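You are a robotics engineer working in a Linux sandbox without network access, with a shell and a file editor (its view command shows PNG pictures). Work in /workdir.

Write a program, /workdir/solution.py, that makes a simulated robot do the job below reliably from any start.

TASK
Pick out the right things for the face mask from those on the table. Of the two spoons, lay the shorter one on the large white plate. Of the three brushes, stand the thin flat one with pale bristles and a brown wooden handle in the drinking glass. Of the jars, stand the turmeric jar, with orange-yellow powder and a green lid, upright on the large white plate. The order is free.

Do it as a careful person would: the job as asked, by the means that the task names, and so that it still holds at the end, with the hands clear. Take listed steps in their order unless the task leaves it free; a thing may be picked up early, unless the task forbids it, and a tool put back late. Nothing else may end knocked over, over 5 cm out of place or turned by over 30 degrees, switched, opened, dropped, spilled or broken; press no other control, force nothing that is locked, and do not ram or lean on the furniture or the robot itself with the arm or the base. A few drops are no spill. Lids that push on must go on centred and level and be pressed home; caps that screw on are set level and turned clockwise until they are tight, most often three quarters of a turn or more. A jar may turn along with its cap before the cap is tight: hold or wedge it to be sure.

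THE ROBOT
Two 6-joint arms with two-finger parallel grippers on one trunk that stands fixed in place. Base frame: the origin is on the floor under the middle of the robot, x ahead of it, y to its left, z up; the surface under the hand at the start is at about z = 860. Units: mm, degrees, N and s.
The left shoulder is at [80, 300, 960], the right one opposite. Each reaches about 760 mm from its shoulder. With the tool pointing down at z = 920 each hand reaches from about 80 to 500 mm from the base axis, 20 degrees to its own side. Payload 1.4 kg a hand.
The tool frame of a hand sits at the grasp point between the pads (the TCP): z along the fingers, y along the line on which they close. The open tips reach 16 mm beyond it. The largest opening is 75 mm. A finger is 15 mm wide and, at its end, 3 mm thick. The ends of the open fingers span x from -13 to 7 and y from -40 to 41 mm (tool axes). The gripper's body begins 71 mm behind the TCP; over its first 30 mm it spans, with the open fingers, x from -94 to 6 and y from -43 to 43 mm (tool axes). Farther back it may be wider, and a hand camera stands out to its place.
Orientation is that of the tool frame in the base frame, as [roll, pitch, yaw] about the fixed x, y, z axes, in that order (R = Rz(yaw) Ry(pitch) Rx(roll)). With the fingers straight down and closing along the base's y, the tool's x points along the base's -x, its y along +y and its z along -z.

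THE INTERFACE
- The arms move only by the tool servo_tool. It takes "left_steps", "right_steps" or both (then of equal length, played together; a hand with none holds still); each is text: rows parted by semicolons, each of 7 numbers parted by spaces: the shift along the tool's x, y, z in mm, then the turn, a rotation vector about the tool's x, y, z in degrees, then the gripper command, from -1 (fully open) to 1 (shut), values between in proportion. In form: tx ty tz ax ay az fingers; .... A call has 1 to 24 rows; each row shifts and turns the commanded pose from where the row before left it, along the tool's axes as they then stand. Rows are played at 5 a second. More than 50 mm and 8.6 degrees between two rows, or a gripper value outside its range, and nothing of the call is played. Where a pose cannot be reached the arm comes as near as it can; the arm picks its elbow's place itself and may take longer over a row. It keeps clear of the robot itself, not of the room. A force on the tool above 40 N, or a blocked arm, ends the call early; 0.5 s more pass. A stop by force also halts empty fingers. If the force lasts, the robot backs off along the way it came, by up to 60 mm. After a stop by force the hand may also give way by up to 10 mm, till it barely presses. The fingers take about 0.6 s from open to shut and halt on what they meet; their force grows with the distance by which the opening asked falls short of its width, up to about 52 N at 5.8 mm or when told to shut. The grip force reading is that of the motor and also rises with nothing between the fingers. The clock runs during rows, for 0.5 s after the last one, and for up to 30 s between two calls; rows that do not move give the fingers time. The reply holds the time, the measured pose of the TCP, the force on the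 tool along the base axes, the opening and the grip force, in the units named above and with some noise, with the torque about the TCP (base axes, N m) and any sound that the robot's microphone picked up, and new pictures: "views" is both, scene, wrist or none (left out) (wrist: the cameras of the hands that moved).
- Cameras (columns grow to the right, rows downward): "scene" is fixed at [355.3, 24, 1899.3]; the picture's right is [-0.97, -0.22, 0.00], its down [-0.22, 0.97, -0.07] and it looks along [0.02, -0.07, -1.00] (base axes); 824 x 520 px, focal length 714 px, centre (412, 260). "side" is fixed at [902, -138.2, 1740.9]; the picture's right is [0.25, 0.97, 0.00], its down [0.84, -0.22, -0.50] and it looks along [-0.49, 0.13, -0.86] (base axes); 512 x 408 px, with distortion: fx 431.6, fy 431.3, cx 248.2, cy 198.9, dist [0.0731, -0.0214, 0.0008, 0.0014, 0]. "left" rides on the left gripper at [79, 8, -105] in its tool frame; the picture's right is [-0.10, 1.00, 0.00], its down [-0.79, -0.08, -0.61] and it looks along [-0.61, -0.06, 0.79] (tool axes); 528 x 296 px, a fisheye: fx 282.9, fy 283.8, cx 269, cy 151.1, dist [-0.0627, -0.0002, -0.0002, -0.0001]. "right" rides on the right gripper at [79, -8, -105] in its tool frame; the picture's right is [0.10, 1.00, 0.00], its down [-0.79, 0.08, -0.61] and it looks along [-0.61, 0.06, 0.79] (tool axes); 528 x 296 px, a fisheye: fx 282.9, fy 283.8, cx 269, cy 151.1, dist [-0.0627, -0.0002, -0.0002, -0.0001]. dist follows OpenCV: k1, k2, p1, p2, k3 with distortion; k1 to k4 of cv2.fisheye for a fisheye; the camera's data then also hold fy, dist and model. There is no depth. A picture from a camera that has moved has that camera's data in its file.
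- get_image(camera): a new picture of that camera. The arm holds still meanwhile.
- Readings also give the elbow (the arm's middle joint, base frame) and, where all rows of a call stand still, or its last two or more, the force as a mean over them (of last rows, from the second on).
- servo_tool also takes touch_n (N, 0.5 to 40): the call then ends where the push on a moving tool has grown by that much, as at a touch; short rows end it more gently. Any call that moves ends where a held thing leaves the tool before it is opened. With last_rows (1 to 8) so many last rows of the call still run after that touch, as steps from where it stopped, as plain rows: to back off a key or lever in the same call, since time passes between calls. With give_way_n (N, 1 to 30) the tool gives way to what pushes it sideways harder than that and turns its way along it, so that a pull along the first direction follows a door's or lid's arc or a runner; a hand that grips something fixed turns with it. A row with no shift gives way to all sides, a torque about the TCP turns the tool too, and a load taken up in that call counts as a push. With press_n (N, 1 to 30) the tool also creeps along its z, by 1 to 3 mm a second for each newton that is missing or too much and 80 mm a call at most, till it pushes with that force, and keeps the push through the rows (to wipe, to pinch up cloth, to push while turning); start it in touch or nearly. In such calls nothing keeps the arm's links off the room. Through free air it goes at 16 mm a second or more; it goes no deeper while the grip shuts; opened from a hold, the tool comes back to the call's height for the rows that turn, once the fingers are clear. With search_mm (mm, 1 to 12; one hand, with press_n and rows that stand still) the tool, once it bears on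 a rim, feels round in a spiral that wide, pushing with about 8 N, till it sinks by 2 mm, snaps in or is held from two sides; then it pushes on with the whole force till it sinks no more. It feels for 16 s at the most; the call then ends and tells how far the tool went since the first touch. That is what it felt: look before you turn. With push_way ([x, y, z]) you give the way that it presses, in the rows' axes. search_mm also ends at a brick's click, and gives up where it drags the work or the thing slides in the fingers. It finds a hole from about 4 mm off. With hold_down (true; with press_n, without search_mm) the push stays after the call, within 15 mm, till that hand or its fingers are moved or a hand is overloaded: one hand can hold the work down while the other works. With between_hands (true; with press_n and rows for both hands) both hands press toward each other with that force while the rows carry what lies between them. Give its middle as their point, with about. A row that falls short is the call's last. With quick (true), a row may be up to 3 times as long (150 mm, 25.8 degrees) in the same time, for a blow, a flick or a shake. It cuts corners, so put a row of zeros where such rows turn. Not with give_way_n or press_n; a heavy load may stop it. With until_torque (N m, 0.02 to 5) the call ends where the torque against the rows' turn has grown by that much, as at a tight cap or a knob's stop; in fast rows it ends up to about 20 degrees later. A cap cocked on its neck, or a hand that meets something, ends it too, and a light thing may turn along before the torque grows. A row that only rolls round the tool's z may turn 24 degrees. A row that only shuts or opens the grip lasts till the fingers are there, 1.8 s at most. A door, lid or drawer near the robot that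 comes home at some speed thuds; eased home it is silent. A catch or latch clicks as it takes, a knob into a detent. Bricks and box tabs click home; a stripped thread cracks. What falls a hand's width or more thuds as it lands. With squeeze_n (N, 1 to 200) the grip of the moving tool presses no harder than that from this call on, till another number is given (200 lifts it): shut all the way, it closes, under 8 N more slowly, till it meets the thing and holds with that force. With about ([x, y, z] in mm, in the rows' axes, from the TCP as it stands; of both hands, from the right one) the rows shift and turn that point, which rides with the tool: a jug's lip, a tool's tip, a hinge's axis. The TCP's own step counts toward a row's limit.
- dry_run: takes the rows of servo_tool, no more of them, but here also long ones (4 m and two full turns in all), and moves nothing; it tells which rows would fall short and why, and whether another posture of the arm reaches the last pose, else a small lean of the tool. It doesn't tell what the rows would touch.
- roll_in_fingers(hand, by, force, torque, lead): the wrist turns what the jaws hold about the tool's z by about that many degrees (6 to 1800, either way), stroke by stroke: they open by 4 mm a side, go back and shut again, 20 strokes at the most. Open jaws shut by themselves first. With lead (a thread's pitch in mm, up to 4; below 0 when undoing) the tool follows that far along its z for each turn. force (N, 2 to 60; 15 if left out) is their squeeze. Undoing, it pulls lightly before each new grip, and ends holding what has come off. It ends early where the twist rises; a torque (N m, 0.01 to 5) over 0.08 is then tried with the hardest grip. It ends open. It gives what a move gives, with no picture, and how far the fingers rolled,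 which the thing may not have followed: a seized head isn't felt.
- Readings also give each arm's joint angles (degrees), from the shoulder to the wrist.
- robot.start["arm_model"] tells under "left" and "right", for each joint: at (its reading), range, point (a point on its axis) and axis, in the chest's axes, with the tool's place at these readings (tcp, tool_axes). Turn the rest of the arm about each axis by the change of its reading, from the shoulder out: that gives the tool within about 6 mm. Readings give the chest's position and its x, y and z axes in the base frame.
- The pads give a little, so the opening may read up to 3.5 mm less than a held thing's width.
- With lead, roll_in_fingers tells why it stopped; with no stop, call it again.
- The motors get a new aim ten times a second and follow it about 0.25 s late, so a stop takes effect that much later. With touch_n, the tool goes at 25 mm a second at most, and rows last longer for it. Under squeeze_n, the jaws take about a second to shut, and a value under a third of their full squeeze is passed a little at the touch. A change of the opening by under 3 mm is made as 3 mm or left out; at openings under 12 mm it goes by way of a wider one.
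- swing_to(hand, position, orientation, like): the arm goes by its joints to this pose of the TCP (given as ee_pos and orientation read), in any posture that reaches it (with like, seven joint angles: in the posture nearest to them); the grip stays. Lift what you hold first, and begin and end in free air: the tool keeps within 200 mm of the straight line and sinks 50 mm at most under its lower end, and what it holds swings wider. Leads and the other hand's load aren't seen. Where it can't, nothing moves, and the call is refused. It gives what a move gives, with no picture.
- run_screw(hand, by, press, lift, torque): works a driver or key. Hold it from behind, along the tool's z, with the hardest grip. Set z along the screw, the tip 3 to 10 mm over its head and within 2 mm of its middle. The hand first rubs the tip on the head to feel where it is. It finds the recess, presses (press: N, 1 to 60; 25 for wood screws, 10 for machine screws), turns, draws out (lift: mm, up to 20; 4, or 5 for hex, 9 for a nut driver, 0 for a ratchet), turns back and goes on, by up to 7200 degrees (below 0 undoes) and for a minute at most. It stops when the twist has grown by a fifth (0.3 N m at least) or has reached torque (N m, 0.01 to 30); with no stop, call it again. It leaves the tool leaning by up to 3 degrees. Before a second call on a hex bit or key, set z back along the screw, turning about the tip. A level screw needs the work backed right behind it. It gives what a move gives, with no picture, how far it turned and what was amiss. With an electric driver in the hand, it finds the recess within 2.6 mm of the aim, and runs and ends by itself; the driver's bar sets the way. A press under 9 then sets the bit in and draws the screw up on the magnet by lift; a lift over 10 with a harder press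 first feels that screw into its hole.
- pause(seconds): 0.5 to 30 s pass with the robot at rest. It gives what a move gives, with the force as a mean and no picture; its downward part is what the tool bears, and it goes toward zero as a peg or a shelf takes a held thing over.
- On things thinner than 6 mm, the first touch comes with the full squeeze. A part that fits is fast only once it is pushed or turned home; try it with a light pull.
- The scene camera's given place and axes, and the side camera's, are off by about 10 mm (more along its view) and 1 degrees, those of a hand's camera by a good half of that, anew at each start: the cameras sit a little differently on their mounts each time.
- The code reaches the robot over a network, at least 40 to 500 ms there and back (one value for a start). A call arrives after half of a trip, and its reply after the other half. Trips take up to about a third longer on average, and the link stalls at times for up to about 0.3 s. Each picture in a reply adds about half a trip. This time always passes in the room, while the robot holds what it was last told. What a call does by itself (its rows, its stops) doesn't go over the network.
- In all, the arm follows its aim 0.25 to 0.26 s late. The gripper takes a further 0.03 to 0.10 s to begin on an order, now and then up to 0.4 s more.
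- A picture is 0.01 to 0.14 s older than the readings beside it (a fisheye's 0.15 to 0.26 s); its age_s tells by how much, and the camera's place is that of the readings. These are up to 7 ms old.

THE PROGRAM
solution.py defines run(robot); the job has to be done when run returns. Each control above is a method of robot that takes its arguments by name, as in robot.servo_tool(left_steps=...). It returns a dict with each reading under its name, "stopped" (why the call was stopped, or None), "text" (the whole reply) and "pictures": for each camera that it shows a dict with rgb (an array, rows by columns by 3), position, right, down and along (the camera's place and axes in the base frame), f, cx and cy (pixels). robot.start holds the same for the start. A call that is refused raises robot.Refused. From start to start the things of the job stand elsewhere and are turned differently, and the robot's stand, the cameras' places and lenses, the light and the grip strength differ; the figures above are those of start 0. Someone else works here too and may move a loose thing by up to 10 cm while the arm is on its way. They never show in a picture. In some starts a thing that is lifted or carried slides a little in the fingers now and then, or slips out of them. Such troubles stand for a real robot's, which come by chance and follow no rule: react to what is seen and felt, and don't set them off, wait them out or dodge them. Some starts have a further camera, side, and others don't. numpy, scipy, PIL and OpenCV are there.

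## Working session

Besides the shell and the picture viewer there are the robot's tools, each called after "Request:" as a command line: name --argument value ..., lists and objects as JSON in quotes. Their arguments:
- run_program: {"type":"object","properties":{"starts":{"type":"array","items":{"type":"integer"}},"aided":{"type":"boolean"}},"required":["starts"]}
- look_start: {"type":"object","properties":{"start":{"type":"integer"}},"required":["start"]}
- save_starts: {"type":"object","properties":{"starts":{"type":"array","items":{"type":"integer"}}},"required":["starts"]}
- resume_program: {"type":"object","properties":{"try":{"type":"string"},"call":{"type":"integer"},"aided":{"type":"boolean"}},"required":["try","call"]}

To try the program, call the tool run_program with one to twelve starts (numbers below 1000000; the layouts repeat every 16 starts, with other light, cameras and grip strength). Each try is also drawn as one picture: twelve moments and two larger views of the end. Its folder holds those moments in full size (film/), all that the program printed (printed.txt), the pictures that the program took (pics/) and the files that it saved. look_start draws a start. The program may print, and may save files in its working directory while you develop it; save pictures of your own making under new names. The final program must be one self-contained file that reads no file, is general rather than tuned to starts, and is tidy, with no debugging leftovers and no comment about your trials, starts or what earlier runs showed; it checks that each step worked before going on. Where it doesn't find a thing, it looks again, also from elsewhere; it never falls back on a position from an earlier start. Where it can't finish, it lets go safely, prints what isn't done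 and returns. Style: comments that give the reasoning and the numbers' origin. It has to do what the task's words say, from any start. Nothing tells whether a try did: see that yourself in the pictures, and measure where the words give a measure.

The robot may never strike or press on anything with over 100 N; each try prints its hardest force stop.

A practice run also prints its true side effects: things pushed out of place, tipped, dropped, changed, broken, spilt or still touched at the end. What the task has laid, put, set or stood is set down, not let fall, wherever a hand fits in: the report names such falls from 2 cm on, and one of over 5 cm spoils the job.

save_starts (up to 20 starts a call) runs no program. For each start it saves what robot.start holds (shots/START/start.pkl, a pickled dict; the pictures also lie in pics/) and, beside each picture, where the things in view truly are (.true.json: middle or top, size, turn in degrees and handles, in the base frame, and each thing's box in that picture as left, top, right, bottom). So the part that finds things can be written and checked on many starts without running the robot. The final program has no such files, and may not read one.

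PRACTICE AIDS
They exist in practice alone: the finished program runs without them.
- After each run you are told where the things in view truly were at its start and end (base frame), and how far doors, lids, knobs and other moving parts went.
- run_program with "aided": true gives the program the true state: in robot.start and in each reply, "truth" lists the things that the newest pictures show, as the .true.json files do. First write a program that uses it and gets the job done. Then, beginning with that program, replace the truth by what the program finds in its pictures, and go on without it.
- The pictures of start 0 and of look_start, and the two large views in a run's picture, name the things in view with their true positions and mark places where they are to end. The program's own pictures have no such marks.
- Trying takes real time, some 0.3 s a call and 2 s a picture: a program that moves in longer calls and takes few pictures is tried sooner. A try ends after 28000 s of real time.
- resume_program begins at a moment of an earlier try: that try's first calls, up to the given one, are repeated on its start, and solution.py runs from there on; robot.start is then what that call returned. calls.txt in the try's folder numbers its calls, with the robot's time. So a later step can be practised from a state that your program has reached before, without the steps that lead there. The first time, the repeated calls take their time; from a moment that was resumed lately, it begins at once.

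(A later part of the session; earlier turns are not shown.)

```bash
cd /workdir; cat dev/src/20_vision.py
```

```text
# ---------------------------------------------------------------------------------- cameras
class Camera:
    """A picture with its lens. `pose` has the picture's right, down and along as its axes;
    `shown` marks the pixels that show the room, not the lens's black corners or the fingers."""

    def __init__(self, picture):
        self.rgb = np.asarray(picture["rgb"], np.float32)
        self.pose = shift(picture["position"])
        u, _, vt = np.linalg.svd(np.transpose([picture[k] for k in ("right", "down", "along")]))
        self.pose[:3, :3] = u @ vt
        self.focal = np.array([picture["f"], picture.get("fy", picture["f"])])
        self.centre = np.array([picture["cx"], picture["cy"]]) - 0.5
        self.fisheye = picture.get("model") == "fisheye"
        self.dist = np.array(picture.get("dist", np.zeros(5)), float)
        self.shown = np.ones(self.rgb.shape[:2], np.float32)
        if self.fisheye:
            rows, columns = np.indices(self.shown.shape)
            self.shown[np.hypot(columns - self.centre[0], rows - self.centre[1]) > 266] = 0

    def project(self, points):
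        """Pixels of points; those outside the lens's field come far outside the picture."""
        local, k = carry(inv(self.pose), points), self.dist
        across = np.hypot(local[..., 0], local[..., 1]) + 1e-9
        angle = np.arctan2(across, local[..., 2])
        if self.fisheye:
            seen = angle < 1.6
            bent = np.polyval([*k[3::-1], 1], angle ** 2) * angle
            xy = local[..., :2] * (bent / across)[..., None]
        else:
            seen = angle < 0.95
            xy = local[..., :2] / np.maximum(local[..., 2:], 1)
            x, y, r2 = xy[..., 0], xy[..., 1], (xy ** 2).sum(-1)
            xy = xy * np.polyval([k[4], k[1], k[0], 1], r2)[..., None] + np.stack(
                [2 * k[2] * x * y + k[3] * (r2 + 2 * x * x),
                 k[2] * (r2 + 2 * y * y) + 2 * k[3] * x * y], -1)
        return np.where(seen[..., None], xy * self.focal + self.centre, -1e4)

    def silhouette(self, bodies):
        """A mask of convex bodies, each given by points on it."""
        return fill(self.shown.shape, [self.project(body) for body in bodies])

    def balanced(self):
        """The picture with its bright parts, mostly the white table, made white."""
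        grey = self.rgb.mean(-1)[::4, ::4]
        low, high = np.percentile(grey, [60, 90])
        return self.rgb / (self.rgb[::4, ::4][(grey >= low) & (grey <= high)].mean(0) + 1)


def fill(shape, outlines):
    """A mask of the convex hulls of sets of pixels, placed to 1/16 pixel."""
    mask = np.zeros(shape, np.uint8)
    for pixels in outlines:
        pixels = pixels[pixels[:, 0] > -5e3]
        if len(pixels) > 2:
            cv2.fillConvexPoly(mask, cv2.convexHull((16 * pixels).astype(np.int32)), 1, shift=4)
    return mask


def sample(image, pixels):
    """An image's values at pixels (column, row), interpolated; 0 outside it."""
    flat = np.asarray(pixels, np.float32).reshape(-1, 2)
    table = np.resize(flat, (-(-len(flat) // 1024), 1024, 2))       # remap wants two axes
    values = cv2.remap(image.astype(np.float32, copy=False), table, None, cv2.INTER_LINEAR)
    return values.reshape(-1, *image.shape[2:])[:len(flat)].reshape(
        np.shape(pixels)[:-1] + image.shape[2:])


def disc(radius):
    return cv2.getStructuringElement(cv2.MORPH_ELLIPSE, (2 * max(1, int(round(radius))) + 1,) * 2)


def blur(image, sigma):
    return cv2.GaussianBlur(image, (0, 0), sigma)


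def ramp(value, low, high):
    """0 at `low`, 1 at `high`: a soft threshold."""
    return np.clip((value - low) / (high - low), 0, 1).astype(np.float32)


def circle(radius, z, count=32):
    a = np.arange(count) * 2 * np.pi / count
    return np.column_stack([radius * np.cos(a), radius * np.sin(a), z + 0 * a])


def climb(score, start, steps, halvings):
    """Pattern search for the best values near `start`. `score` takes rows of values."""
    moves = np.column_stack(grid(*[[0, -1, 1]] * len(start))) * steps
    best = np.array(start, float)
    for _ in range(halvings + 1):
        for _ in range(12):
            scores = score(best + moves)
            best = best + moves[scores.argmax()]
            if scores.argmax() == 0:
                break
        moves = moves / 2
    return best, scores.max()


# ------------------------------------------------------------------------ the hand's camera
def finger_bodies(opening):
    """The fingers and their rail as convex bodies in tool axes, from their outline in the
    hand's camera: at each z, the x of the back edge and the thickness."""
    outline = [(16, -4, 2), (4, -15, 3.3), (-12, -26, 6.8), (-30, -37, 14), (-50, -46, 22),
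               (-68, -52, 21)]
    cuts = [[(6 if z > 10 else 7, 0, z), (6 if z > 10 else 7, thick, z), (back, 0, z)]
            for z, back, thick in outline]
    bodies = [(np.array(a + b) + [0, opening / 2, 0]) * [1, side, 1]
              for a, b in zip(cuts, cuts[1:]) for side in (1, -1)]
    return bodies + [np.column_stack(grid([-40.0, 11.0], np.linspace(-46, 46, 5), [-65.0, -80.0]))]


def fit_mount(looks):
    """How far the hand's camera sits from its given place (up to 13 mm on each tool axis), from
    where the black fingers show. Several looks outvote dark things behind the fingers."""
    darks = []
    for camera, _, _ in looks:
        grey = camera.rgb.mean(-1)[:230]            # the rail, below that, is modelled too roughly
        black, white = np.percentile(grey[120:, 130:400], [6, 70])
        darks.append(2 * ramp(grey, 0.5 * (black + white), 0.8 * black + 0.2 * white) - 1)

    def score(offsets):
        return np.array([sum(
            dark[camera.silhouette([carry(pose, body - offset)
                                    for body in finger_bodies(opening)[:-1]])[:230] > 0].sum()
            for dark, (camera, pose, opening) in zip(darks, looks)) for offset in offsets])

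    return np.clip(climb(score, np.zeros(3), 4.0, 3)[0], -20, 20)


# ------------------------------------------------------------------------ maps of the table
class Map:
    """A picture laid out on a level plane, with what tells the things apart. Colours are taken
    relative to the bright ground round each point, which cancels the camera's exposure and
    colour cast, and soft shadows too."""

    def __init__(self, camera, low, high, step, table=TABLE):
        self.camera, self.low, self.step, self.table = camera, np.array(low, float), step, table
        x, y = np.meshgrid(np.arange(low[0], high[0], step), np.arange(low[1], high[1], step))
        self.points = np.stack([x, y, 0 * x + table + 5], -1)
        pixels = camera.project(self.points)
        self.valid = (sample(camera.shown, pixels) > 0.99).astype(np.float32)
        self.rgb = sample(camera.rgb, pixels) * self.valid[..., None] + 1
        ratio = self.rgb / self.ground(24)          # wider than a spoon's bowl
        red, green, blue = np.moveaxis(ratio, -1, 0)
        self.dark = (1 - ratio.mean(-1)) * self.valid
        # The wood reads 0.3 to 0.5 less in blue than in red, with green halfway; in the pink
        # brush, green is the lowest.
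        warm = (red - blue) / (red + 0.1) * self.valid
        green_share = (green - blue) / np.maximum(red - blue, 0.01)
        self.wood = (ramp(warm, 0.10, 0.26) * ramp(red, 0.25, 0.45)
                     * ramp(green_share, 0.15, 0.35) * ramp(green_share, 0.95, 0.75))
        # The bristles are only a faint cream, and the ferrule may be all glare but its outline.
        self.odd = ramp(blur(np.maximum(self.dark, 2 * warm), 3 / step), 0.03, 0.13) * self.valid
        # Steel mirrors the dark room, with highlights that the closing fills; shadows are paler.
        # Unlike a make-up brush, it has hardly any colour.
        filled = cv2.morphologyEx(self.dark, cv2.MORPH_CLOSE, disc(3.5 / step))
        self.steel = ramp(filled, 0.10, 0.36) * ramp(blur(warm, 3 / step), 0.33, 0.23) * self.valid
        self.bulky = 1 - (self.rgb / self.ground(70)).min(-1)     # also shows wide things
        self.solid = np.maximum(ramp(filled, 0.25, 0.45), ramp(self.bulky, 0.5, 0.65)) * self.valid

    def ground(self, radius):
        """The colour left when all darker things narrower than twice the radius are taken away."""
        coarse = cv2.resize(self.rgb, None, fx=self.step / 4, fy=self.step / 4,
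                            interpolation=cv2.INTER_AREA)
        closed = cv2.morphologyEx(cv2.medianBlur(coarse, 3), cv2.MORPH_CLOSE, disc(radius / 4))
        return cv2.resize(blur(closed, 0.8), self.valid.shape[::-1])

    def pixels(self, points):
        """Where points at any height show in the map."""
        eye = self.camera.pose[:3, 3]
        along = (self.table + 5 - eye[2]) / np.minimum(points[..., 2:] - eye[2], -1)
        return (eye[:2] + along * (points[..., :2] - eye[:2]) - self.low) / self.step

    def under(self, pixels, height):
        """The places on the table of points that show at these pixels and are this high."""
        eye = self.camera.pose[:3, 3]
        along = (self.table + height - eye[2]) / (self.table + 5 - eye[2])
        return eye[:2] + along * (self.low + self.step * np.asarray(pixels) - eye[:2])

    def poses(self, values):
        """Poses on the table from rows of x, y and heading."""
        return shift(values[..., 0], values[..., 1], self.table) @ turn(2, values[..., 2])


def peaks(image, count, apart):
    """Pixels of the highest values, no two of them nearer than `apart`."""
    image, found = image.copy(), []
    for _ in range(count):
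        found.append(cv2.minMaxLoc(image)[3])
        cv2.circle(image, found[-1], int(apart), float(image.min()), -1)
    return found


# -------------------------------------------------------------------- the spoon and the brush
def patch(xs, ys, z):
    return np.column_stack(grid(xs, ys, [z]))


def oval(a, b, z):
    return circle(1, 0, 16) * [a, b, 0] + [46.5, 0, z]


# Parts of each shape: points, the feature looked for there, and its weight. A part with a
# negative weight lies beside or beyond the thing, where the feature must not be: this is what
# tells the teaspoon (140 mm, bowl 47 x 29) from the long spoon (195 mm, bowl 65 x 40).
SHAPES = {
    "spoon": [(np.vstack([oval(19, 10.5, 7), oval(9, 5, 5)[::2]]), "steel", 0.45),
              (patch(np.linspace(-22, 20, 10), [0], 9), "steel", 0.25),
              (patch(np.linspace(-66, -28, 6), [-2, 2], 5), "steel", 0.30),
              (np.delete(oval(30, 21, 7), [7, 8, 9], 0), "solid", -1.0),
              (patch(np.linspace(-66, 14, 7), [-11, 11], 6), "solid", -0.6),
              (patch([4, 9, 14], [-6, 6], 9), "solid", -0.3),
              (patch(np.linspace(-98, -78, 4), [-2, 2], 2), "solid", -0.5)],
    "brush": [(patch(np.linspace(-26, 25, 8), [-2.5, 0, 2.5], 4), "wood", 0.45),
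              (patch(np.linspace(-78, -32, 8), [-1.3, 1.3], 4), "wood", 0.35),
              (np.vstack([patch([34, 42], [-4, 4], 3), patch([54, 64, 74], [-6, 0, 6], 3)]),
               "odd", 0.20),
              (patch([31, 35, 39, 43], [-2, 2], 4), "wood", -0.3),
              (patch(np.linspace(-76, 24, 8), [-8.5, 8.5], 4), "wood", -0.8),
              (patch([-85, -90, -95], [-2, 2], 4), "wood", -0.2),
              (patch([-62, -70, -78], [-4.2, 4.2], 4), "wood", -0.15),
              (patch([42, 54, 64, 74], [-26, 26], 3), "odd", -0.1),
              (patch([-94, -106, -118, -130], [-5, 5], 3), "odd", -0.1)],
}
# A point of the shape, and the feature that has to show there.
ANCHORS = {"spoon": ([46.5, 0, 0], "steel"), "brush": ([-10.0, 0, 0], "wood")}


def shape_score(view, name, poses, doubt):
    """1 for a thing that is all there, 0 and less for none. Hidden parts count for nothing,
    but hidden surroundings count against the thing by the share `doubt`."""
    total = 0
    for points, feature, weight in SHAPES[name]:
        pixels = view.pixels(carry(poses, points))
        present, shown = (sample(a, pixels).mean(-1) for a in (getattr(view, feature), view.valid))
        total = total + weight * (2 * present - shown if weight > 0
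                                  else present + doubt * (1 - shown))
    return total


def find_flat(view, name, near=None, within=np.inf, turned=180.0):
    """The best fit of the spoon or the brush, as (pose, score); with `near`, the best one that
    is at most so far from that pose and turned by at most so much."""
    anchor, feature = ANCHORS[name]
    core = blur(getattr(view, feature), (6 if name == "spoon" else 1.5) / view.step)
    every = max(1, int(round((4 if name == "spoon" else 3) / view.step)))
    seeds = view.points[::every, ::every][core[::every, ::every] > 0.55][:, :2]
    headings = np.arange(-turned, turned, 4.0)
    if near is not None:
        seeds = seeds[norm(seeds - carry(near, anchor)[:2]) < within]
        headings = headings + yaw_of(near)
    if not len(seeds):
        return None, -1.0
    seeds = seeds[::1 + len(seeds) // 2500]

    def poses(values):
        return view.poses(values) @ shift(-np.array(anchor))

    def score(values):
        return shape_score(view, name, poses(values), 0.5 if near is None else 0.0)

    i, heading = grid(np.arange(len(seeds)), headings)
    values = np.column_stack([seeds[i], heading])
    scores = np.concatenate([score(part) for part in np.array_split(values, 1 + len(i) // 20000)])
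    fits = []
    for _ in range(4):
        start = values[scores.argmax()]
        fits.append(climb(score, start, np.array([2.0, 2.0, 2.0]), 2))
        scores[(norm(values[:, :2] - start[:2]) < 30)
               & (np.cos(np.radians(values[:, 2] - start[2])) > 0.8)] = -9
    best, quality = max(fits, key=lambda fit: fit[1])
    return poses(best), quality


# ------------------------------------------------------------------- the plate and the glass
def ring_search(view, image, radius, height, score):
    """The best level ring, as (pose, score). `image` shows where its line may be; the likeliest
    places are then judged by `score(centres, radii)`, with 4 % allowed on the size."""
    centre = view.points[0, 0] + [0, 0, height - 5]
    size = norm(view.pixels(centre + [radius, 0, 0]) - view.pixels(centre))
    offsets = np.indices((2 * int(size) + 7,) * 2) - (int(size) + 3)
    kernel = np.exp(-0.5 * ((np.hypot(*offsets) - size) / (1 + size / 60)) ** 2).astype(np.float32)
    votes = cv2.filter2D(image, -1, kernel / kernel.sum(), borderType=cv2.BORDER_CONSTANT)

    def judged(values):
        centres = np.column_stack([values[:, :2], 0 * values[:, 0] + view.table + height])
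        return score(centres, values[:, 2]) - ramp(np.abs(values[:, 2] / radius - 1), 0.04, 0.1)

    best, quality = max((climb(judged, [*view.under(peak, height), radius],
                               np.array([2.0, 2.0, 1.0]), 2) for peak in peaks(votes, 8, size / 3)),
                        key=lambda fit: fit[1])
    return shift(*best[:2], view.table), quality


def round_samples(view, image, centres, radii):
    return sample(image, view.pixels(centres[:, None] + radii[:, None, None] * circle(1, 0, 72)))


def find_plate(view):
    """The rim is a bright ring between the shadow under it and the shade of its inner slope."""
    shade = np.log(blur(view.rgb.mean(-1), 0.6 / view.step))
    ridge = shade - cv2.morphologyEx(shade, cv2.MORPH_OPEN, disc(6 / view.step))
    inside = cv2.erode(view.valid, disc(8 / view.step))

    def score(centres, radii):
        rim, outer, inner = (round_samples(view, shade, centres, radii + d) for d in (0, 5, -5))
        return ((ramp(rim - outer, 0, 0.10) + ramp(rim - inner, 0, 0.06)) / 2
                * round_samples(view, inside, centres, radii)).mean(-1)

    return ring_search(view, ramp(ridge, 0.01, 0.06) * inside, PLATE_RADIUS - 2.5, PLATE_RIM, score)


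def find_glass(view):
    """From above, little shows of the glass but its rim: a thin dark ring, clear on both sides."""
    shade = np.log(view.rgb.mean(-1))
    furrow = cv2.morphologyEx(shade, cv2.MORPH_CLOSE, disc(4 / view.step)) - shade
    inside = cv2.erode(view.valid, disc(6 / view.step))

    def score(centres, radii):
        rim, outer, inner = (round_samples(view, shade, centres, radii + d) for d in (0, 4, -4))
        return (ramp(np.minimum(outer, inner) - rim, 0.02, 0.16)
                * round_samples(view, inside, centres, radii)).mean(-1)

    return ring_search(view, ramp(furrow, 0.04, 0.2) * inside, GLASS_RADIUS, GLASS_RIM, score)


# ---------------------------------------------------------------------------------- the jar
LID_MIDDLE = np.array([0.0, 0.0, JAR_TOP - LID_HEIGHT / 2])
LID = np.vstack([circle(LID_RADIUS, JAR_TOP), circle(LID_RADIUS, JAR_TOP - LID_HEIGHT)])
POWDER = np.vstack([circle(28, 4), circle(28, 42)])


def find_jar(camera, near=None, within=120.0):
    """The jar with the green lid and the orange powder, upright or, after a mishap, on its
    side: (pose, score). The lid's outline gives its place, and from close by its height too."""
    red, green, blue = np.moveaxis(camera.balanced(), -1, 0)
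    # The lid's green stands 0.3 to 0.5 above its red and blue, that of the clay jar's lid 0.1.
    lid = ramp((green - np.maximum(red, blue)) / (green + 0.05), 0.12, 0.22) * camera.shown
    powder = (ramp((red - blue) / (red + 0.05), 0.35, 0.55) * camera.shown
              * ramp((green - blue) / np.maximum(red - blue, 0.01), 0.2, 0.35) * (red > green))
    for_lid, for_powder = 2 * lid - camera.shown, 1.4 * powder - 0.4 * camera.shown
    eye = camera.pose[:3, 3]

    def total(image, mask):
        return cv2.mean(image, mask)[0] * cv2.countNonZero(mask)

    def lid_pixels(T):
        return total(for_lid, camera.silhouette([carry(T, LID)]))

    def judge(T):
        """How fully the lid's outline is green, and no more than that, and orange lies by it.
        Seen from straight above the lid hides the powder, which then counts for nothing."""
        mask = camera.silhouette([carry(T, LID)])
        wider = camera.silhouette([carry(T, (LID - LID_MIDDLE) * [1.5, 1.5, 2] + LID_MIDDLE)])
        body = camera.silhouette([carry(T, POWDER)]) & ~wider
        area = total(camera.shown, mask) + 0.3 * total(1 - camera.shown, mask) + 30
        return (total(for_lid, mask) - total(lid, wider & ~mask)
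                + min(total(for_powder, body), 0.5 * area)) / area

    def seeds(height, lifts):
        """The places where a lid at that height would show green within and none around."""
        if near is None:
            x, y, z = grid(np.arange(240, 800, 6.0), np.arange(-620, 620, 6.0), [height])
        else:
            span = np.arange(-within, within + 1, 6.0)
            x, y, z = grid(*[middle + span for middle in carry(near, LID_MIDDLE)[:2]], height + lifts)
        centres = np.column_stack([x, y, z])
        centres = centres[sample(lid, camera.project(centres)) > 0.5]
        across = unit(np.cross(centres - eye, UP + [1e-3, 0, 0]))
        inner, outer = (sum(sample(lid, camera.project(centres + s * r * a))
                            for s in (1, -1) for a in (across, np.cross(across, unit(centres - eye)) * k))
                        for r, k in ((20, 0.25), (34, 1.0)))
        rank, found = inner - outer - np.abs(centres[:, 2] - height) / 50, []
        while len(found) < 3 and len(rank) and rank.max() > 1:
            found.append(centres[rank.argmax()])
            rank[norm(centres - found[-1]) < 50] = -9
        return found

    def upright(centre):
        return shift(centre - LID_MIDDLE)

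    def lying(values):
        return (shift(values[0], values[1], TABLE + JAR_RADIUS - 1) @ turn(2, values[2])
                @ turn(1, 90) @ shift(-LID_MIDDLE))

    poses = []
    for seed in seeds(TABLE + LID_MIDDLE[2], np.array([-14.0, 0, 14])):
        # From afar the outline says little of the height, so leaving the known one costs a
        # pixel at 2 mm; from close by, the lid's thousands of pixels outweigh that.
        poses.append(upright(climb(lambda rows: np.array(
            [lid_pixels(upright(row)) - (row[2] - TABLE - LID_MIDDLE[2]) ** 2 / 4 for row in rows]),
            seed, 4.0, 2)[0]))
    best = max(poses, key=judge, default=None)
    quality = -1.0 if best is None else judge(best)
    for seed in seeds(TABLE + JAR_RADIUS, np.zeros(1)) if quality < 0.6 else []:
        start = max(([*seed[:2], heading] for heading in range(0, 360, 15)),
                    key=lambda row: judge(lying(row)))
        T = lying(climb(lambda rows: np.array([
            lid_pixels(lying(row)) + total(for_powder, camera.silhouette([carry(lying(row), POWDER)]))
            for row in rows]), start, 4.0, 2)[0])
        if judge(T) - 0.3 > quality:        # on its side, the powder has to show
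            best, quality = T, judge(T) - 0.3
    return best, quality
```

```bash
cd /workdir; cat dev/src/30_plan.py
```

```text
# --------------------------------------------------------------------------------- planning
# Where the fingers take each flat thing, along its x: the spoon on the handle by its centre of
# mass, the brush at the head end of the wood, which is above the rim once it is in the glass.
GRIP_AT = {"spoon": 3.0, "brush": 10.0}
OPEN_TO = {"spoon": 42.0, "brush": 42.0, "jar": FULL_OPENING}
HELD_AT = {"spoon": 6.0, "brush": 9.0, "jar": 2 * JAR_RADIUS}
# A thing is lifted, and brought in, so high that it clears the plate's rim (16 mm over its
# floor) if the arm sags by a centimetre, and a little nearer the robot, which eases the reach.
HOVER = shift(-12, 0, 34)


def risk(*margins):
    """What thin margins (mm) cost: 1 at none, a third of it for each 9 mm more, and much
    more where one is used up. A plan is sound below 1."""
    return sum(np.exp(-np.clip(m, -40, 200) / 8) for m in margins)


def grasps_of(name, anywhere=False):
    """Tool poses in the thing's frame, with a small cost for the less sure ones. The tool
    leans in the plane between the fingers, which is what lets it reach the plate and the
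    glass. A flat thing far out may also be taken with a slight cant, or, if it is only to be
    brought nearer, anywhere along its handle."""
    if name == "jar":
        # At 48 mm the pads lie on the straight wall, above the centre of mass; holding
        # higher gives the camera room to lean further.
        height, yaw, lean = grid([48.0, 56.0], np.arange(0, 360, 10.0), np.arange(10, 64, 4.0))
        return (shift(0, 0, height) @ turn(2, yaw) @ turn(1, -lean) @ DOWN,
                0.004 * (height - 48) + 0.02 * ((lean - 38) / 20) ** 2)
    at, yaw, lean, cant = grid(GRIP_AT[name] - np.array([0, 25, 50] if anywhere else [0]),
                               [0.0, 180.0], np.arange(-15, 46, 5.0),
                               [-16.0, -8.0, 0.0, 8.0, 16.0] if anywhere else [0.0])
    # Leaning, the pads meet the handle 5 mm above the table, a little behind their tips.
    return (shift(at, 0, 0) @ turn(2, yaw) @ shift(5 * np.tan(np.radians(lean)), 0, 0)
            @ turn(0, cant) @ turn(1, -lean) @ DOWN @ shift(-FINGERTIP),
            0.06 * (lean / 35) ** 2 + 0.3 * (cant / 16) ** 2 + 0.002 * (GRIP_AT[name] - at))


def near_pose(name, T):
    """Where the hand takes its close look before it goes in to the grasp T."""
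    return T @ shift(0, 0, -55) if name == "jar" else shift(-12, 0, 40) @ T


def pick_risk(side, name, T, posts):
    """The risk of the grasps T: reach and room on the way in, at the thing and lifted."""
    near, lifted = near_pose(name, T), HOVER @ T
    slack = np.minimum.reduce([slack_of(side, P) for P in (T, near, lifted)])
    total = risk(slack)
    ok = slack > -10
    if ok.any():
        total[ok] += risk(np.minimum.reduce(
            [hand_gap(P[ok], OPEN_TO[name], posts) for P in (T, (T + near) / 2, near)]))
    return total


def gap_to_spoon(points, spoon):
    """How far points on the plate are from spoons at the given poses."""
    local = carry(inv(spoon), points)
    handle = np.hypot(local[..., 0] - np.clip(local[..., 0], -65, 30), local[..., 1]) - 5
    return np.minimum(handle, np.hypot(local[..., 0] - np.clip(local[..., 0], 38, 55),
                                       local[..., 1]) - 15)


class Places:
    """Poses to set a thing down in, the poses from which it is lowered to them, their cost."""

    def __init__(self, rest, above, cost):
        keep = cost < 1
        self.rest, self.above, self.cost = rest[keep], above[keep], cost[keep]


def spots_on_plate(world, step):
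    x, y = grid(*[np.arange(-64, 65, step)] * 2)
    inside = np.hypot(x, y) < 65
    return world.things["plate"][:3, 3] + np.column_stack([x, y, 0 * x + PLATE_FLOOR])[inside]


def jar_places(world):
    spots = spots_on_plate(world, 8.0)
    cost = risk(PLATE_FLAT - JAR_RADIUS + 4 - norm((spots - world.things["plate"][:3, 3])[:, :2]))
    if world.on_plate("spoon"):
        cost += risk(gap_to_spoon(spots, world.things["spoon"]) - JAR_RADIUS)
    i, yaw = grid(np.arange(len(spots)), np.arange(0, 360, 10.0))
    rest = shift(spots[i]) @ turn(2, yaw)
    return Places(rest, HOVER @ rest, cost[i])


def jar_spot_risks(world):
    """Spots on the plate, and for each the least risk of standing the jar there, by reach."""
    places = jar_places(world)
    grasps, costs = grasps_of("jar")
    same_yaw = np.abs(grasps[:, 1, 1] - 1) < 1e-6
    least = np.min([risk(slack_of(side, places.above @ G)) + cost
                    + risk(gap_to_table(G + shift(0, 0, TABLE) - np.eye(4), hand_balls(62)[8:]))
                    for side in BASE for G, cost in
                    zip(grasps[same_yaw][8::3], costs[same_yaw][8::3])], 0) + places.cost
    spots, which = np.unique(places.rest[:, :3, 3], axis=0, return_inverse=True)
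    risks = np.full(len(spots), np.inf)
    np.minimum.at(risks, which.ravel(), least)
    return spots, risks


def spoon_places(world):
    spots = spots_on_plate(world, 10.0)
    i, yaw = grid(np.arange(len(spots)), np.arange(0, 360, 12.0))
    flat = shift(spots[i]) @ turn(2, yaw)
    outline = carry(flat, [[-70, 0, 0], [66, 0, 0], [50, 12, 0], [50, -12, 0]])
    # An end that comes to lie on the rim's slope is still on the plate, hence the 10 mm.
    cost = risk(PLATE_FLAT + 10 - norm(outline[..., :2] - world.things["plate"][:2, 3]).max(-1))
    if world.on_plate("jar"):
        cost += risk(gap_to_spoon(world.things["jar"][None, :3, 3], flat)[:, 0] - JAR_RADIUS)
    else:       # leave the jar a spot that can be reached
        spots, risks = jar_spot_risks(world)
        cost += np.minimum((risk(gap_to_spoon(spots, flat) - JAR_RADIUS) + risks).min(-1), 0.8)
    # Rolled a little about its handle, the spoon settles by a few mm when let go.
    i, roll = grid(np.flatnonzero(cost < 0.8), np.arange(-45, 46, 15.0))
    rest = flat[i] @ shift(0, 0, 7 + np.abs(roll) / 10) @ turn(0, roll) @ shift(0, 0, -7)
    return Places(rest, HOVER @ rest, cost[i] + 0.12 * (roll / 45) ** 2)


def brush_places(world):
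    """Handle down. The tip goes in through the middle of the rim, and ends as far to one side
    as the shaft then is to the other, so that both keep off the wall."""
    heading, lean, spin = grid(np.arange(0, 360, 15.0), np.arange(6, 31, 4.0),
                               np.arange(0, 360, 12.0))
    run = (GLASS_RIM - GLASS_FLOOR) * np.tan(np.radians(lean))
    glass = shift(world.things["glass"][:3, 3]) @ turn(2, heading)
    stood = turn(1, lean - 90) @ turn(0, spin) @ shift(-BRUSH_TIP)
    # It is to topple away from the fingers or sideways, not into the hand: cost by spin.
    return Places(glass @ shift(-run / 2, 0, GLASS_FLOOR) @ stood,
                  glass @ shift(0, 0, GLASS_RIM + 22) @ stood,
                  0.5 * risk(31 - run / 2) + 0.03 * (1 - np.cos(np.radians(spin)))
                  + 0.02 * ((lean - 20) / 10) ** 2)


GOAL_PLACES = {"spoon": spoon_places, "jar": jar_places, "brush": brush_places}


def best_place(side, name, grasp, places, posts):
    """The least risky of the places for a thing held with this grasp: (risk, index)."""
    if not len(places.cost):
        return np.inf, None
    total = places.cost + risk(slack_of(side, places.above @ grasp))
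    best = (np.inf, None)
    # Room only adds to the risk, so it is looked at from the most promising place on.
    for batch in np.array_split(np.argsort(total), 1 + len(total) // 150):
        if total[batch[0]] >= min(best[0], 1):
            break
        rest, above = places.rest[batch] @ grasp, places.above[batch] @ grasp
        opening = min(HELD_AT[name] + 22, FULL_OPENING)
        whole = total[batch] + risk(slack_of(side, rest), np.minimum(
            hand_gap(rest, opening, posts), hand_gap(above, opening, posts)) + 4)
        if whole.min() < best[0]:
            best = (whole.min(), batch[whole.argmin()])
    return best


class Plan:
    """Which hand takes a thing how (grasp: the tool in the thing's frame), and where to."""

    def __init__(self, cost, name, side, grasp, places_of):
        self.cost, self.name, self.side, self.grasp = cost, name, side, grasp
        self.places_of = places_of


def direct_plan(world, name):
    """The best single carry that takes the thing to its goal, or None."""
    T, posts, places = world.things[name], world.posts(but=name), GOAL_PLACES[name](world)
    grasps, costs = grasps_of(name)
    best = None
    for side in BASE:
        picks, placed = costs + pick_risk(side, name, T @ grasps, posts), {}
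        for i in np.argsort(picks):
            if picks[i] >= (best.cost if best else 1):
                break
            # The jar is round: grasps that differ only in heading have the same places.
            key = tuple(grasps[i, 2].round(3)) if name == "jar" else i
            if key not in placed:
                placed[key] = best_place(side, name, grasps[i], places, posts)[0]
            if picks[i] + placed[key] < (best.cost if best else 1):
                best = Plan(picks[i] + placed[key], name, side, grasps[i], GOAL_PLACES[name])
    return best


def staging_places(world, name):
    """Free places on the table from which one more carry takes the thing to its goal."""
    posts, goals = world.posts(but=name), GOAL_PLACES[name](world)
    x, y, yaw = grid(np.arange(330, 620, 25.0), np.arange(-480, 481, 30.0),
                     np.arange(0, 360, 360.0 if name == "jar" else 15.0))
    rest = shift(x, y, TABLE) @ turn(2, yaw)
    free = world.room(carry(rest, BALLS[name][:, :3])).min(-1)
    rest, free = rest[free > 25], free[free > 25]
    if not len(rest):
        return Places(rest, rest, free)
    # The brush may roll a little, and a short carry is a safe one.
    cost = (risk(free - 15, gap_to_posts(rest, BALLS[name], posts) - 10)
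            + norm((rest - world.things[name])[:, :2, 3]) / 4000)
    rest, cost = rest[cost < 0.5], cost[cost < 0.5]
    onward = np.full(len(rest), np.inf)
    for side in BASE:
        placed = {}
        for i, (grasp, grasp_cost) in enumerate(zip(*grasps_of(name))):
            key = tuple(grasp[2].round(3)) if name == "jar" else i
            if key not in placed:
                placed[key] = grasp_cost + best_place(side, name, grasp, goals, posts)[0]
            if placed[key] < 1 and len(rest):
                onward = np.minimum(onward, placed[key] + pick_risk(side, name, rest @ grasp, posts))
    return Places(rest, HOVER @ rest, cost + onward)


def staged_plan(world, name):
    """The best carry to a place on the table that suits the hand better, or None. The wrist
    rolls only 118 degrees each way, so a brush that points the wrong way is turned first."""
    T, posts, places = world.things[name], world.posts(but=name), staging_places(world, name)
    grasps, costs = grasps_of(name, anywhere=True)
    best = None
    for side in BASE:
        picks = costs + pick_risk(side, name, T @ grasps, posts)
        for i in np.argsort(picks)[:12]:
            if picks[i] < (best.cost if best else 1):
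                cost = picks[i] + best_place(side, name, grasps[i], places, posts)[0]
                if cost < (best.cost if best else 1):
                    best = Plan(cost, name, side, grasps[i], lambda w: staging_places(w, name))
    return best


def choose_plan(world, name):
    """A second grasp has risks of its own, so it has to be better by a fair amount."""
    plan = direct_plan(world, name)
    if plan is None or plan.cost > 0.45:
        staged = staged_plan(world, name)
        if staged and (plan is None or staged.cost + 0.3 < plan.cost):
            return staged
    return plan


def find_route(side, start, end, opening, world, posts, load=None, wanted=35.0):
    """Joint angles, from pose to pose, of a way that keeps the hand and its load (name, grasp)
    clear: straight in the joints, or through one or two points beside or above that line. A
    load is kept low and over the table, so that a slip does no harm."""
    ends = inverse(side, np.array([start, end]))[0]
    line = forward(side, ends[0] + np.array([0.2, 0.5, 0.8])[:, None] * (ends[1] - ends[0]))
    out, up, both = grid(np.arange(-150, 91, 30.0), [0.0, 20, 45, 75, 110, 150], [0, 1])
    radial = unit((line[:, :3, 3] - BASE[side]) * [1, 1, 0])
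    vias, slack = inverse(side, shift(out[:, None, None] * radial + up[:, None, None] * UP) @ line)
    # One point in the middle, or two near the ends.
    vias = np.where(both[:, None, None], vias[:, [0, 2]], vias[:, [1, 1]])
    ok = np.where(both, slack[:, [0, 2]].min(-1), slack[:, 1]) > 0
    straight = ends[0] + np.array([1 / 3, 2 / 3])[:, None] * (ends[1] - ends[0])
    knots = np.array([[ends[0], *via, ends[1]] for via in [straight, *vias[ok]]])
    share = np.linspace(0, 1, 13)[1:, None]
    ways = np.concatenate([knots[:, :1]] + [
        knots[:, k, None] + share * (knots[:, k + 1, None] - knots[:, k, None])
        for k in range(3)], 1)
    T = forward(side, ways)
    gap = np.minimum(hand_gap(T, opening, posts), gap_to_table(T, hand_balls(opening)) + 10)
    steps = norm(np.diff(T[..., :3, 3], axis=1))
    cost = steps.sum(-1) / 2500
    if load:
        thing, balls = T @ inv(load[1]), BALLS[load[0]]
        height = gap_to_table(thing, balls)
        gap = np.minimum.reduce([gap, gap_to_posts(thing, balls, posts) + 8, height + 10])
        cost += (height[:, 1:] * steps).sum(-1) / (steps.sum(-1) + 1) / 400
        cost += 0.3 * risk(world.table_under(thing[..., :3, 3])).max(-1)
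    # The ends are given; only what is tighter than they are tells against a way.
    travelled = np.concatenate([0 * steps[:, :1], np.cumsum(steps, -1)], -1)
    fair = np.minimum.reduce([gap[:, :1] + 0.15 * travelled, np.full_like(gap, wanted),
                              gap[:, -1:] + 0.15 * (travelled[:, -1:] - travelled)])
    cost += np.expm1(np.maximum(fair - gap, 0).max(-1) / 12) / 4
    best = cost.argmin()
    if gap[best].min() < min(0, gap[best, 0], gap[best, -1]) - 2:
        raise Setback("no clear way for the arm")
    return knots[best]
```

```bash
cd /workdir; cat dev/src/40_hand.py dev/src/50_job.py; cat dev/build.py dev/hook_log.py dev/hook_truth.py
```

```text
# ------------------------------------------------------------------------------- the hands
class Dropped(Setback):
    """What the hand held has left the fingers."""


class Hand:
    """One arm. `aim` is the commanded pose, `pose` the one that the motors read."""

    def __init__(self, robot, side):
        self.robot, self.side = robot, side
        self.read(robot.start)
        self.aim = self.pose.copy()
        self.asked = self.opening
        self.squeeze = 200.0
        self.load = None        # (name, grasp) of what it holds
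        self.mount = np.eye(4)  # how its camera sits otherwise than given

    def read(self, reply):
        self.pose = shift(reply[self.side + "_ee_pos"])
        self.pose[:3, :3] = Rotation.from_euler(
            "xyz", reply[self.side + "_orientation"], degrees=True).as_matrix()
        self.opening = reply[self.side + "_opening"]

    def play(self, poses):
        """Command the poses one after the other, a row each."""
        poses = list(poses)
        while poses:
            rows, lead = [], (self.aim - self.pose)[:3, 3]
            grip = np.clip(1 - 2 * self.asked / FULL_OPENING, -1, 1)
            while poses and len(rows) < 24:
                step = inv(self.aim) @ poses[0]
                move, rotation = step[:3, 3], rotation_of(step)
                parts = max(1.0, norm(move) / 45, norm(rotation) / 8)   # a row's limits
                if parts == 1:
                    poses.pop(0)
                row = np.round([*move / parts, *rotation / parts, grip], 3)
                rows.append(" ".join(f"{v:.3f}" for v in row))
                self.aim = self.aim @ shift(row[:3]) @ twist(row[3:6])
            reply = self.robot.servo_tool(**{self.side + "_steps": "; ".join(rows)},
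                                          squeeze_n=self.squeeze)
            self.read(reply)
            # A stop puts the command on the reading, and a row that falls short moves it too.
            if reply["stopped"]:
                self.aim = self.pose.copy()
                raise (Dropped if "left the tool" in reply["stopped"] else Setback)(reply["stopped"])
            if any("out of reach" in key for key in reply):
                self.aim = shift(lead) @ self.pose
        if self.load and not self.holds(self.load[0]):
            raise Dropped(f"the {self.load[0]} has slipped out")

    def holds(self, name):
        """Anything from the thing's thinnest part, less the pads' give, to its widest."""
        low, high = {"spoon": (0.7, 33.0), "brush": (1.5, 24.0), "jar": (42.0, 67.0)}[name]
        return low < self.opening < high

    def within_reach(self, T):
        for _ in range(20):
            if slack_of(self.side, T) > -3:
                break
            T = shift(2 * unit((BASE[self.side] - T[:3, 3]) * [1, 1, 0])) @ T
        return T

    def along(self, poses, step):
        """Play a finely divided way at up to `step` mm and 7 degrees a row, easing in and out
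        so that the soft joints do not swing."""
        moves = inv(poses[:-1]) @ poses[1:]
        length = np.concatenate([[0], np.cumsum(np.maximum(
            norm(moves[:, :3, 3]) / step, norm(rotation_of(moves)) / 7))])
        speed = np.arange(1, 4 + int(length[-1]))
        speed = np.minimum(np.minimum(speed, speed[::-1]), 2.5)
        chosen = np.searchsorted(length, np.cumsum(speed) / speed.sum() * length[-1] - 1e-6)
        self.play(poses[chosen])

    def line(self, T, step=20.0):
        """Command a straight move."""
        T, share = self.within_reach(T), np.linspace(0, 1, 200)[:, None]
        poses = shift(self.aim[:3, 3] + share * (T - self.aim)[:3, 3])
        poses[:, :3, :3] = self.aim[:3, :3] @ Rotation.from_rotvec(
            share * rotation_of(inv(self.aim) @ T), degrees=True).as_matrix()
        self.along(poses, step)

    def move(self, T, tolerance=2.5, step=20.0):
        """Bring the reading to T, through free air. The soft joints come to rest some mm off
        their aim, so the aim is led by what is still missing: upward, where a load pulls it
        down, by more than in other directions, where a lag may mean a touch."""
        T = self.within_reach(T)
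        for attempt in range(4):
            missing = (T - self.pose)[:3, 3]
            if norm(missing) < tolerance and (attempt or norm(rotation_of(inv(T) @ self.pose)) < 3):
                break
            # After a long move friction lags the other way, so the old lead counts by half.
            lead = (self.aim - self.pose)[:3, 3] * (0.5 if norm(missing) > 15 else 1)
            self.line(shift(np.clip(lead, [-15, -15, -10], [15, 15, 28])) @ T, step)

    def route(self, T, world, wanted=35.0):
        """Aims along a way to T that is clear of the things on the table."""
        posts = world.posts(but=self.load[0] if self.load else None)
        lead = shift(0, 0, np.clip((self.aim - self.pose)[2, 3], 0, 12))
        knots = find_route(self.side, self.within_reach(self.pose), self.within_reach(T),
                           max(self.opening, self.asked), world, posts, self.load, wanted)
        share = np.linspace(0, 1, 200)[:, None]
        poses = lead @ forward(self.side, np.concatenate(
            [a + share * (b - a) for a, b in zip(knots, knots[1:])]))
        # The way starts at the reading: fade the aim's lead over into it.
        fade = np.clip(1 - np.arange(len(poses)) / 100, 0, 1)[:, None]
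        poses[:, :3, 3] += fade * (self.aim - poses[0])[:3, 3]
        poses[:, :3, :3] = poses[:, :3, :3] @ Rotation.from_rotvec(
            fade * rotation_of(inv(poses[0]) @ self.aim), degrees=True).as_matrix()
        return poses

    def travel(self, T, world, wanted=35.0):
        self.along(self.route(T, world, wanted), 24.0 if self.load else 36.0)

    def grip(self, opening, rows=4):
        self.asked = opening
        self.play([self.aim] * rows)

    def touch_down(self, T, early, late):
        """Go down toward T until the reading stalls, which is looked for from `early` mm above
        T to `late` mm below it. The force reading is mostly friction, but the arm yields about
        2 mm a newton, so a stall of 7 mm is both plain to see and gentle. Tells whether it
        met something."""
        if self.pose[2, 3] > T[2, 3] + early + 4:
            lead = np.clip((self.aim - self.pose)[:3, 3], [-6, -6, 0], [6, 6, 20]) / 2
            self.line(shift(lead + early * UP) @ T, step=10)
        heights = [self.pose[2, 3]]
        while heights[-1] > T[2, 3] - late and len(heights) < (early + late) / 3.5 + 9:
            drift = np.clip((T - self.pose)[:3, 3] * [0.6, 0.6, 0], -2.5, 2.5)
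            step = shift(self.aim[:3, 3] + drift - 3.5 * UP - T[:3, 3]) @ T
            self.play([self.within_reach(step)] * 2)
            heights.append(self.pose[2, 3])
            # While the aim is not yet well below the reading, it only takes up friction.
            if (len(heights) > 3 and heights[-3] - heights[-1] < 1.8
                    and self.aim[2, 3] < heights[-1] - 9):
                return True
        return False

    def ease(self, height=0.0):
        """Take the push off what the tool touches, so that the soft joints don't spring."""
        self.line(shift(0, 0, height) @ self.pose)
# ---------------------------------------------------------------------------------- the job
def parking_pose(side):
    """Up and out to its own side, where the arm hides nothing of the table's middle."""
    return forward(side, np.array([48.0 * np.sign(BASE[side][1]), -8, 100, 62, 0, 0]))


def far_pose(side, name, grasp, posts):
    """Where the hand has its first look: above everything, the whole thing in view."""
    back, nearer, lean, up = grid([45.0, 70.0], [0.0, 30, 60], [0.0, 12, 24], [105.0, 125.0])
    camera_side = unit(grasp[:3, 0] * [1, 1, 0])
    inward = unit((BASE[side] - grasp[:3, 3]) * [1, 1, 0])
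    if name == "jar":
        back, up = back + 35, up - 35
    poses = np.array([shift(grasp[:3, 3] + b * camera_side + n * inward + u * UP)
                      @ twist(a * np.cross(UP, inward)) @ shift(-grasp[:3, 3]) @ grasp
                      for b, n, a, u in zip(back, nearer, lean, up)])
    cost = (risk(slack_of(side, poses), hand_gap(poses, FULL_OPENING, posts) - 20)
            + nearer / 600 + lean / 150 + up / 2000 + back / 2000)
    return poses[cost.argmin()]


class Job:
    def __init__(self, robot):
        self.robot = robot
        self.hands = {side: Hand(robot, side) for side in BASE}
        self.world = None

    def park(self, hand):
        hand.travel(parking_pose(hand.side), self.world)

    def pick(self, plan):
        hand, name = self.hands[plan.side], plan.name
        hand.asked = FULL_OPENING
        T = self.world.things[name]
        hand.travel(far_pose(hand.side, name, T @ plan.grasp, self.world.posts()), self.world)
        T = self.locate(hand, name, T, "far")
        hand.asked = OPEN_TO[name]
        hand.travel(near_pose(name, T @ plan.grasp), self.world, wanted=20)
        hand.move(near_pose(name, T @ plan.grasp))
        T = self.locate(hand, name, T, "near")
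        if name == "jar":
            hand.move(T @ plan.grasp, step=10)
        else:
            print("touch", hand.touch_down(T @ plan.grasp, 20), (hand.pose - T @ plan.grasp)[:3, 3].round(1))
        T = self.locate(hand, name, T, "at")
        hand.grip(0, 6)
        print("grip", name, hand.opening)
        if not hand.holds(name):
            raise Setback(f"the fingers have missed the {name}")
        hand.load = (name, plan.grasp)
        self.locate(hand, name, T, "held")
        hand.move(HOVER @ hand.pose, tolerance=5, step=10)
        self.locate(hand, name, T, "lifted")

    def place(self, plan):
        hand, name = self.hands[plan.side], plan.name
        places = plan.places_of(self.world)
        cost, i = best_place(hand.side, name, plan.grasp, places, self.world.posts(but=name))
        rest, above = places.rest[i] @ plan.grasp, places.above[i] @ plan.grasp
        hand.travel(above, self.world)
        print("arrived", (hand.pose - above)[:3, 3].round(1), "slack", slack_of(hand.side, above), slack_of(hand.side, rest))
        hand.move(above)
        self.locate(hand, name, places.above[i], "above")
        print("touch", hand.touch_down(rest, 14), (hand.pose - rest)[:3, 3].round(1))
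        self.locate(hand, name, places.rest[i], "down")
        hand.line(shift(0, 0, 4) @ hand.aim)
        hand.load = None
        hand.grip(min(HELD_AT[name] + 22, FULL_OPENING), 5)
        self.locate(hand, name, places.rest[i], "open")
        hand.line(shift(0, 0, 15) @ hand.aim @ shift(0, 0, -70), step=12)
        self.locate(hand, name, places.rest[i], "left")

    def do(self):
        self.survey()
        for hand in self.hands.values():
            hand.line(shift(0, 0, 110) @ hand.aim)
            self.park(hand)
        for name in ("spoon", "jar", "brush"):
            for attempt in range(4):
                self.survey()
                plan = choose_plan(self.world, name)
                hand = self.hands[plan.side]
                try:
                    self.pick(plan)
                    self.place(plan)
                    done = plan.places_of is GOAL_PLACES[name]
                except Setback as trouble:
                    print("SETBACK", trouble)
                    self.locate(hand, name, np.eye(4), "setback")
                    done, hand.load = False, None
                    hand.grip(40)
                    hand.line(shift(0, 0, 60) @ hand.aim @ shift(0, 0, -40))
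                self.park(hand)
                if done:
                    break
        self.survey()


def run(robot):
    Job(robot).do()
import sys,glob,os
d=os.path.dirname(os.path.abspath(__file__))
s='\n'.join(open(f).read() for f in sorted(glob.glob(d+'/src/*.py'))).rstrip()+'\n'
open(d+'/sol.py','w').write(s)
if 'lib' not in sys.argv:
    for h in sys.argv[1:]: s+='\n\n'+open(f'{d}/hook_{h}.py').read()
    open(d+'/../solution.py','w').write(s)
# ---- development hook: log every call
import pickle as _pickle, traceback as _tb
class _Rec:
    def __init__(s,robot): s._r=robot; s.start=robot.start; s.Refused=robot.Refused; s.log=[]; s.truth={}; s._t(robot.start)
    def _t(s,r):
        for t in r.get('truth',[]):
            if 'centre' in t: s.truth[t['name'] if t['name'] not in('lid','makeup brush') else (t['name'],t['centre'][0]>680)]=t
    def __getattr__(s,n):
        def f(**k):
            r=getattr(s._r,n)(**k); s._t(r); s.log.append((n,k,{a:b for a,b in r.items() if a!='text' or r['stopped']}))
            if 'heard' in r['text'] or 'sound' in r['text']: print('   [call',len(s.log),[l for l in r['text'].split('\n') if 'heard' in l or 'sound' in l],']')
            return r
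        return f
_run0=run
def run(robot):
    rec=_Rec(robot); global REC; REC=rec; np.set_printoptions(suppress=True,precision=1)
    try: _run0(rec)
    finally: _pickle.dump((robot.start,rec.log),open('log.pkl','wb'))
_dbg=open('dbg.txt','w')
import builtins as _b
def print(*a,**k): _b.print(*a,**k,file=_dbg,flush=True)
# ---- development hook: truth in place of vision
import sys; sys.path.insert(0,'/workdir/dev')
from truthworld import TW, NAMES
def _survey(self):
    REC.log.append(('tag',{'tag':'survey'},{}))
    self.robot.get_image(camera='scene')
    if 'side' in self.robot.start['pictures']: self.robot.get_image(camera='side')
    self.world=TW(list(REC.truth.values()))
def _locate(self,hand,name,T,tag):
    REC.log.append(('tag',{'tag':tag,'name':name,'side':hand.side,'pose':hand.pose.copy(),'opening':hand.opening,'T':T},{}))
    self.robot.get_image(camera=hand.side)
    if tag in('far','above','lifted','setback'): self.robot.get_image(camera='scene')
    t=[t for k,t in REC.truth.items() if NAMES.get(k)==name][0]
    print(f'  {len(REC.log)} {tag} {name} true',t['centre'],t['yaw'],t['tilt'],t['foot_top_z'],'expected',carry(T,[0,0,46 if name=='jar' else 5]),round(float(yaw_of(T))),'open',hand.opening)
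    self.world=TW(list(REC.truth.values()))
    return self.world.things[name]
Job.survey=_survey; Job.locate=_locate
```

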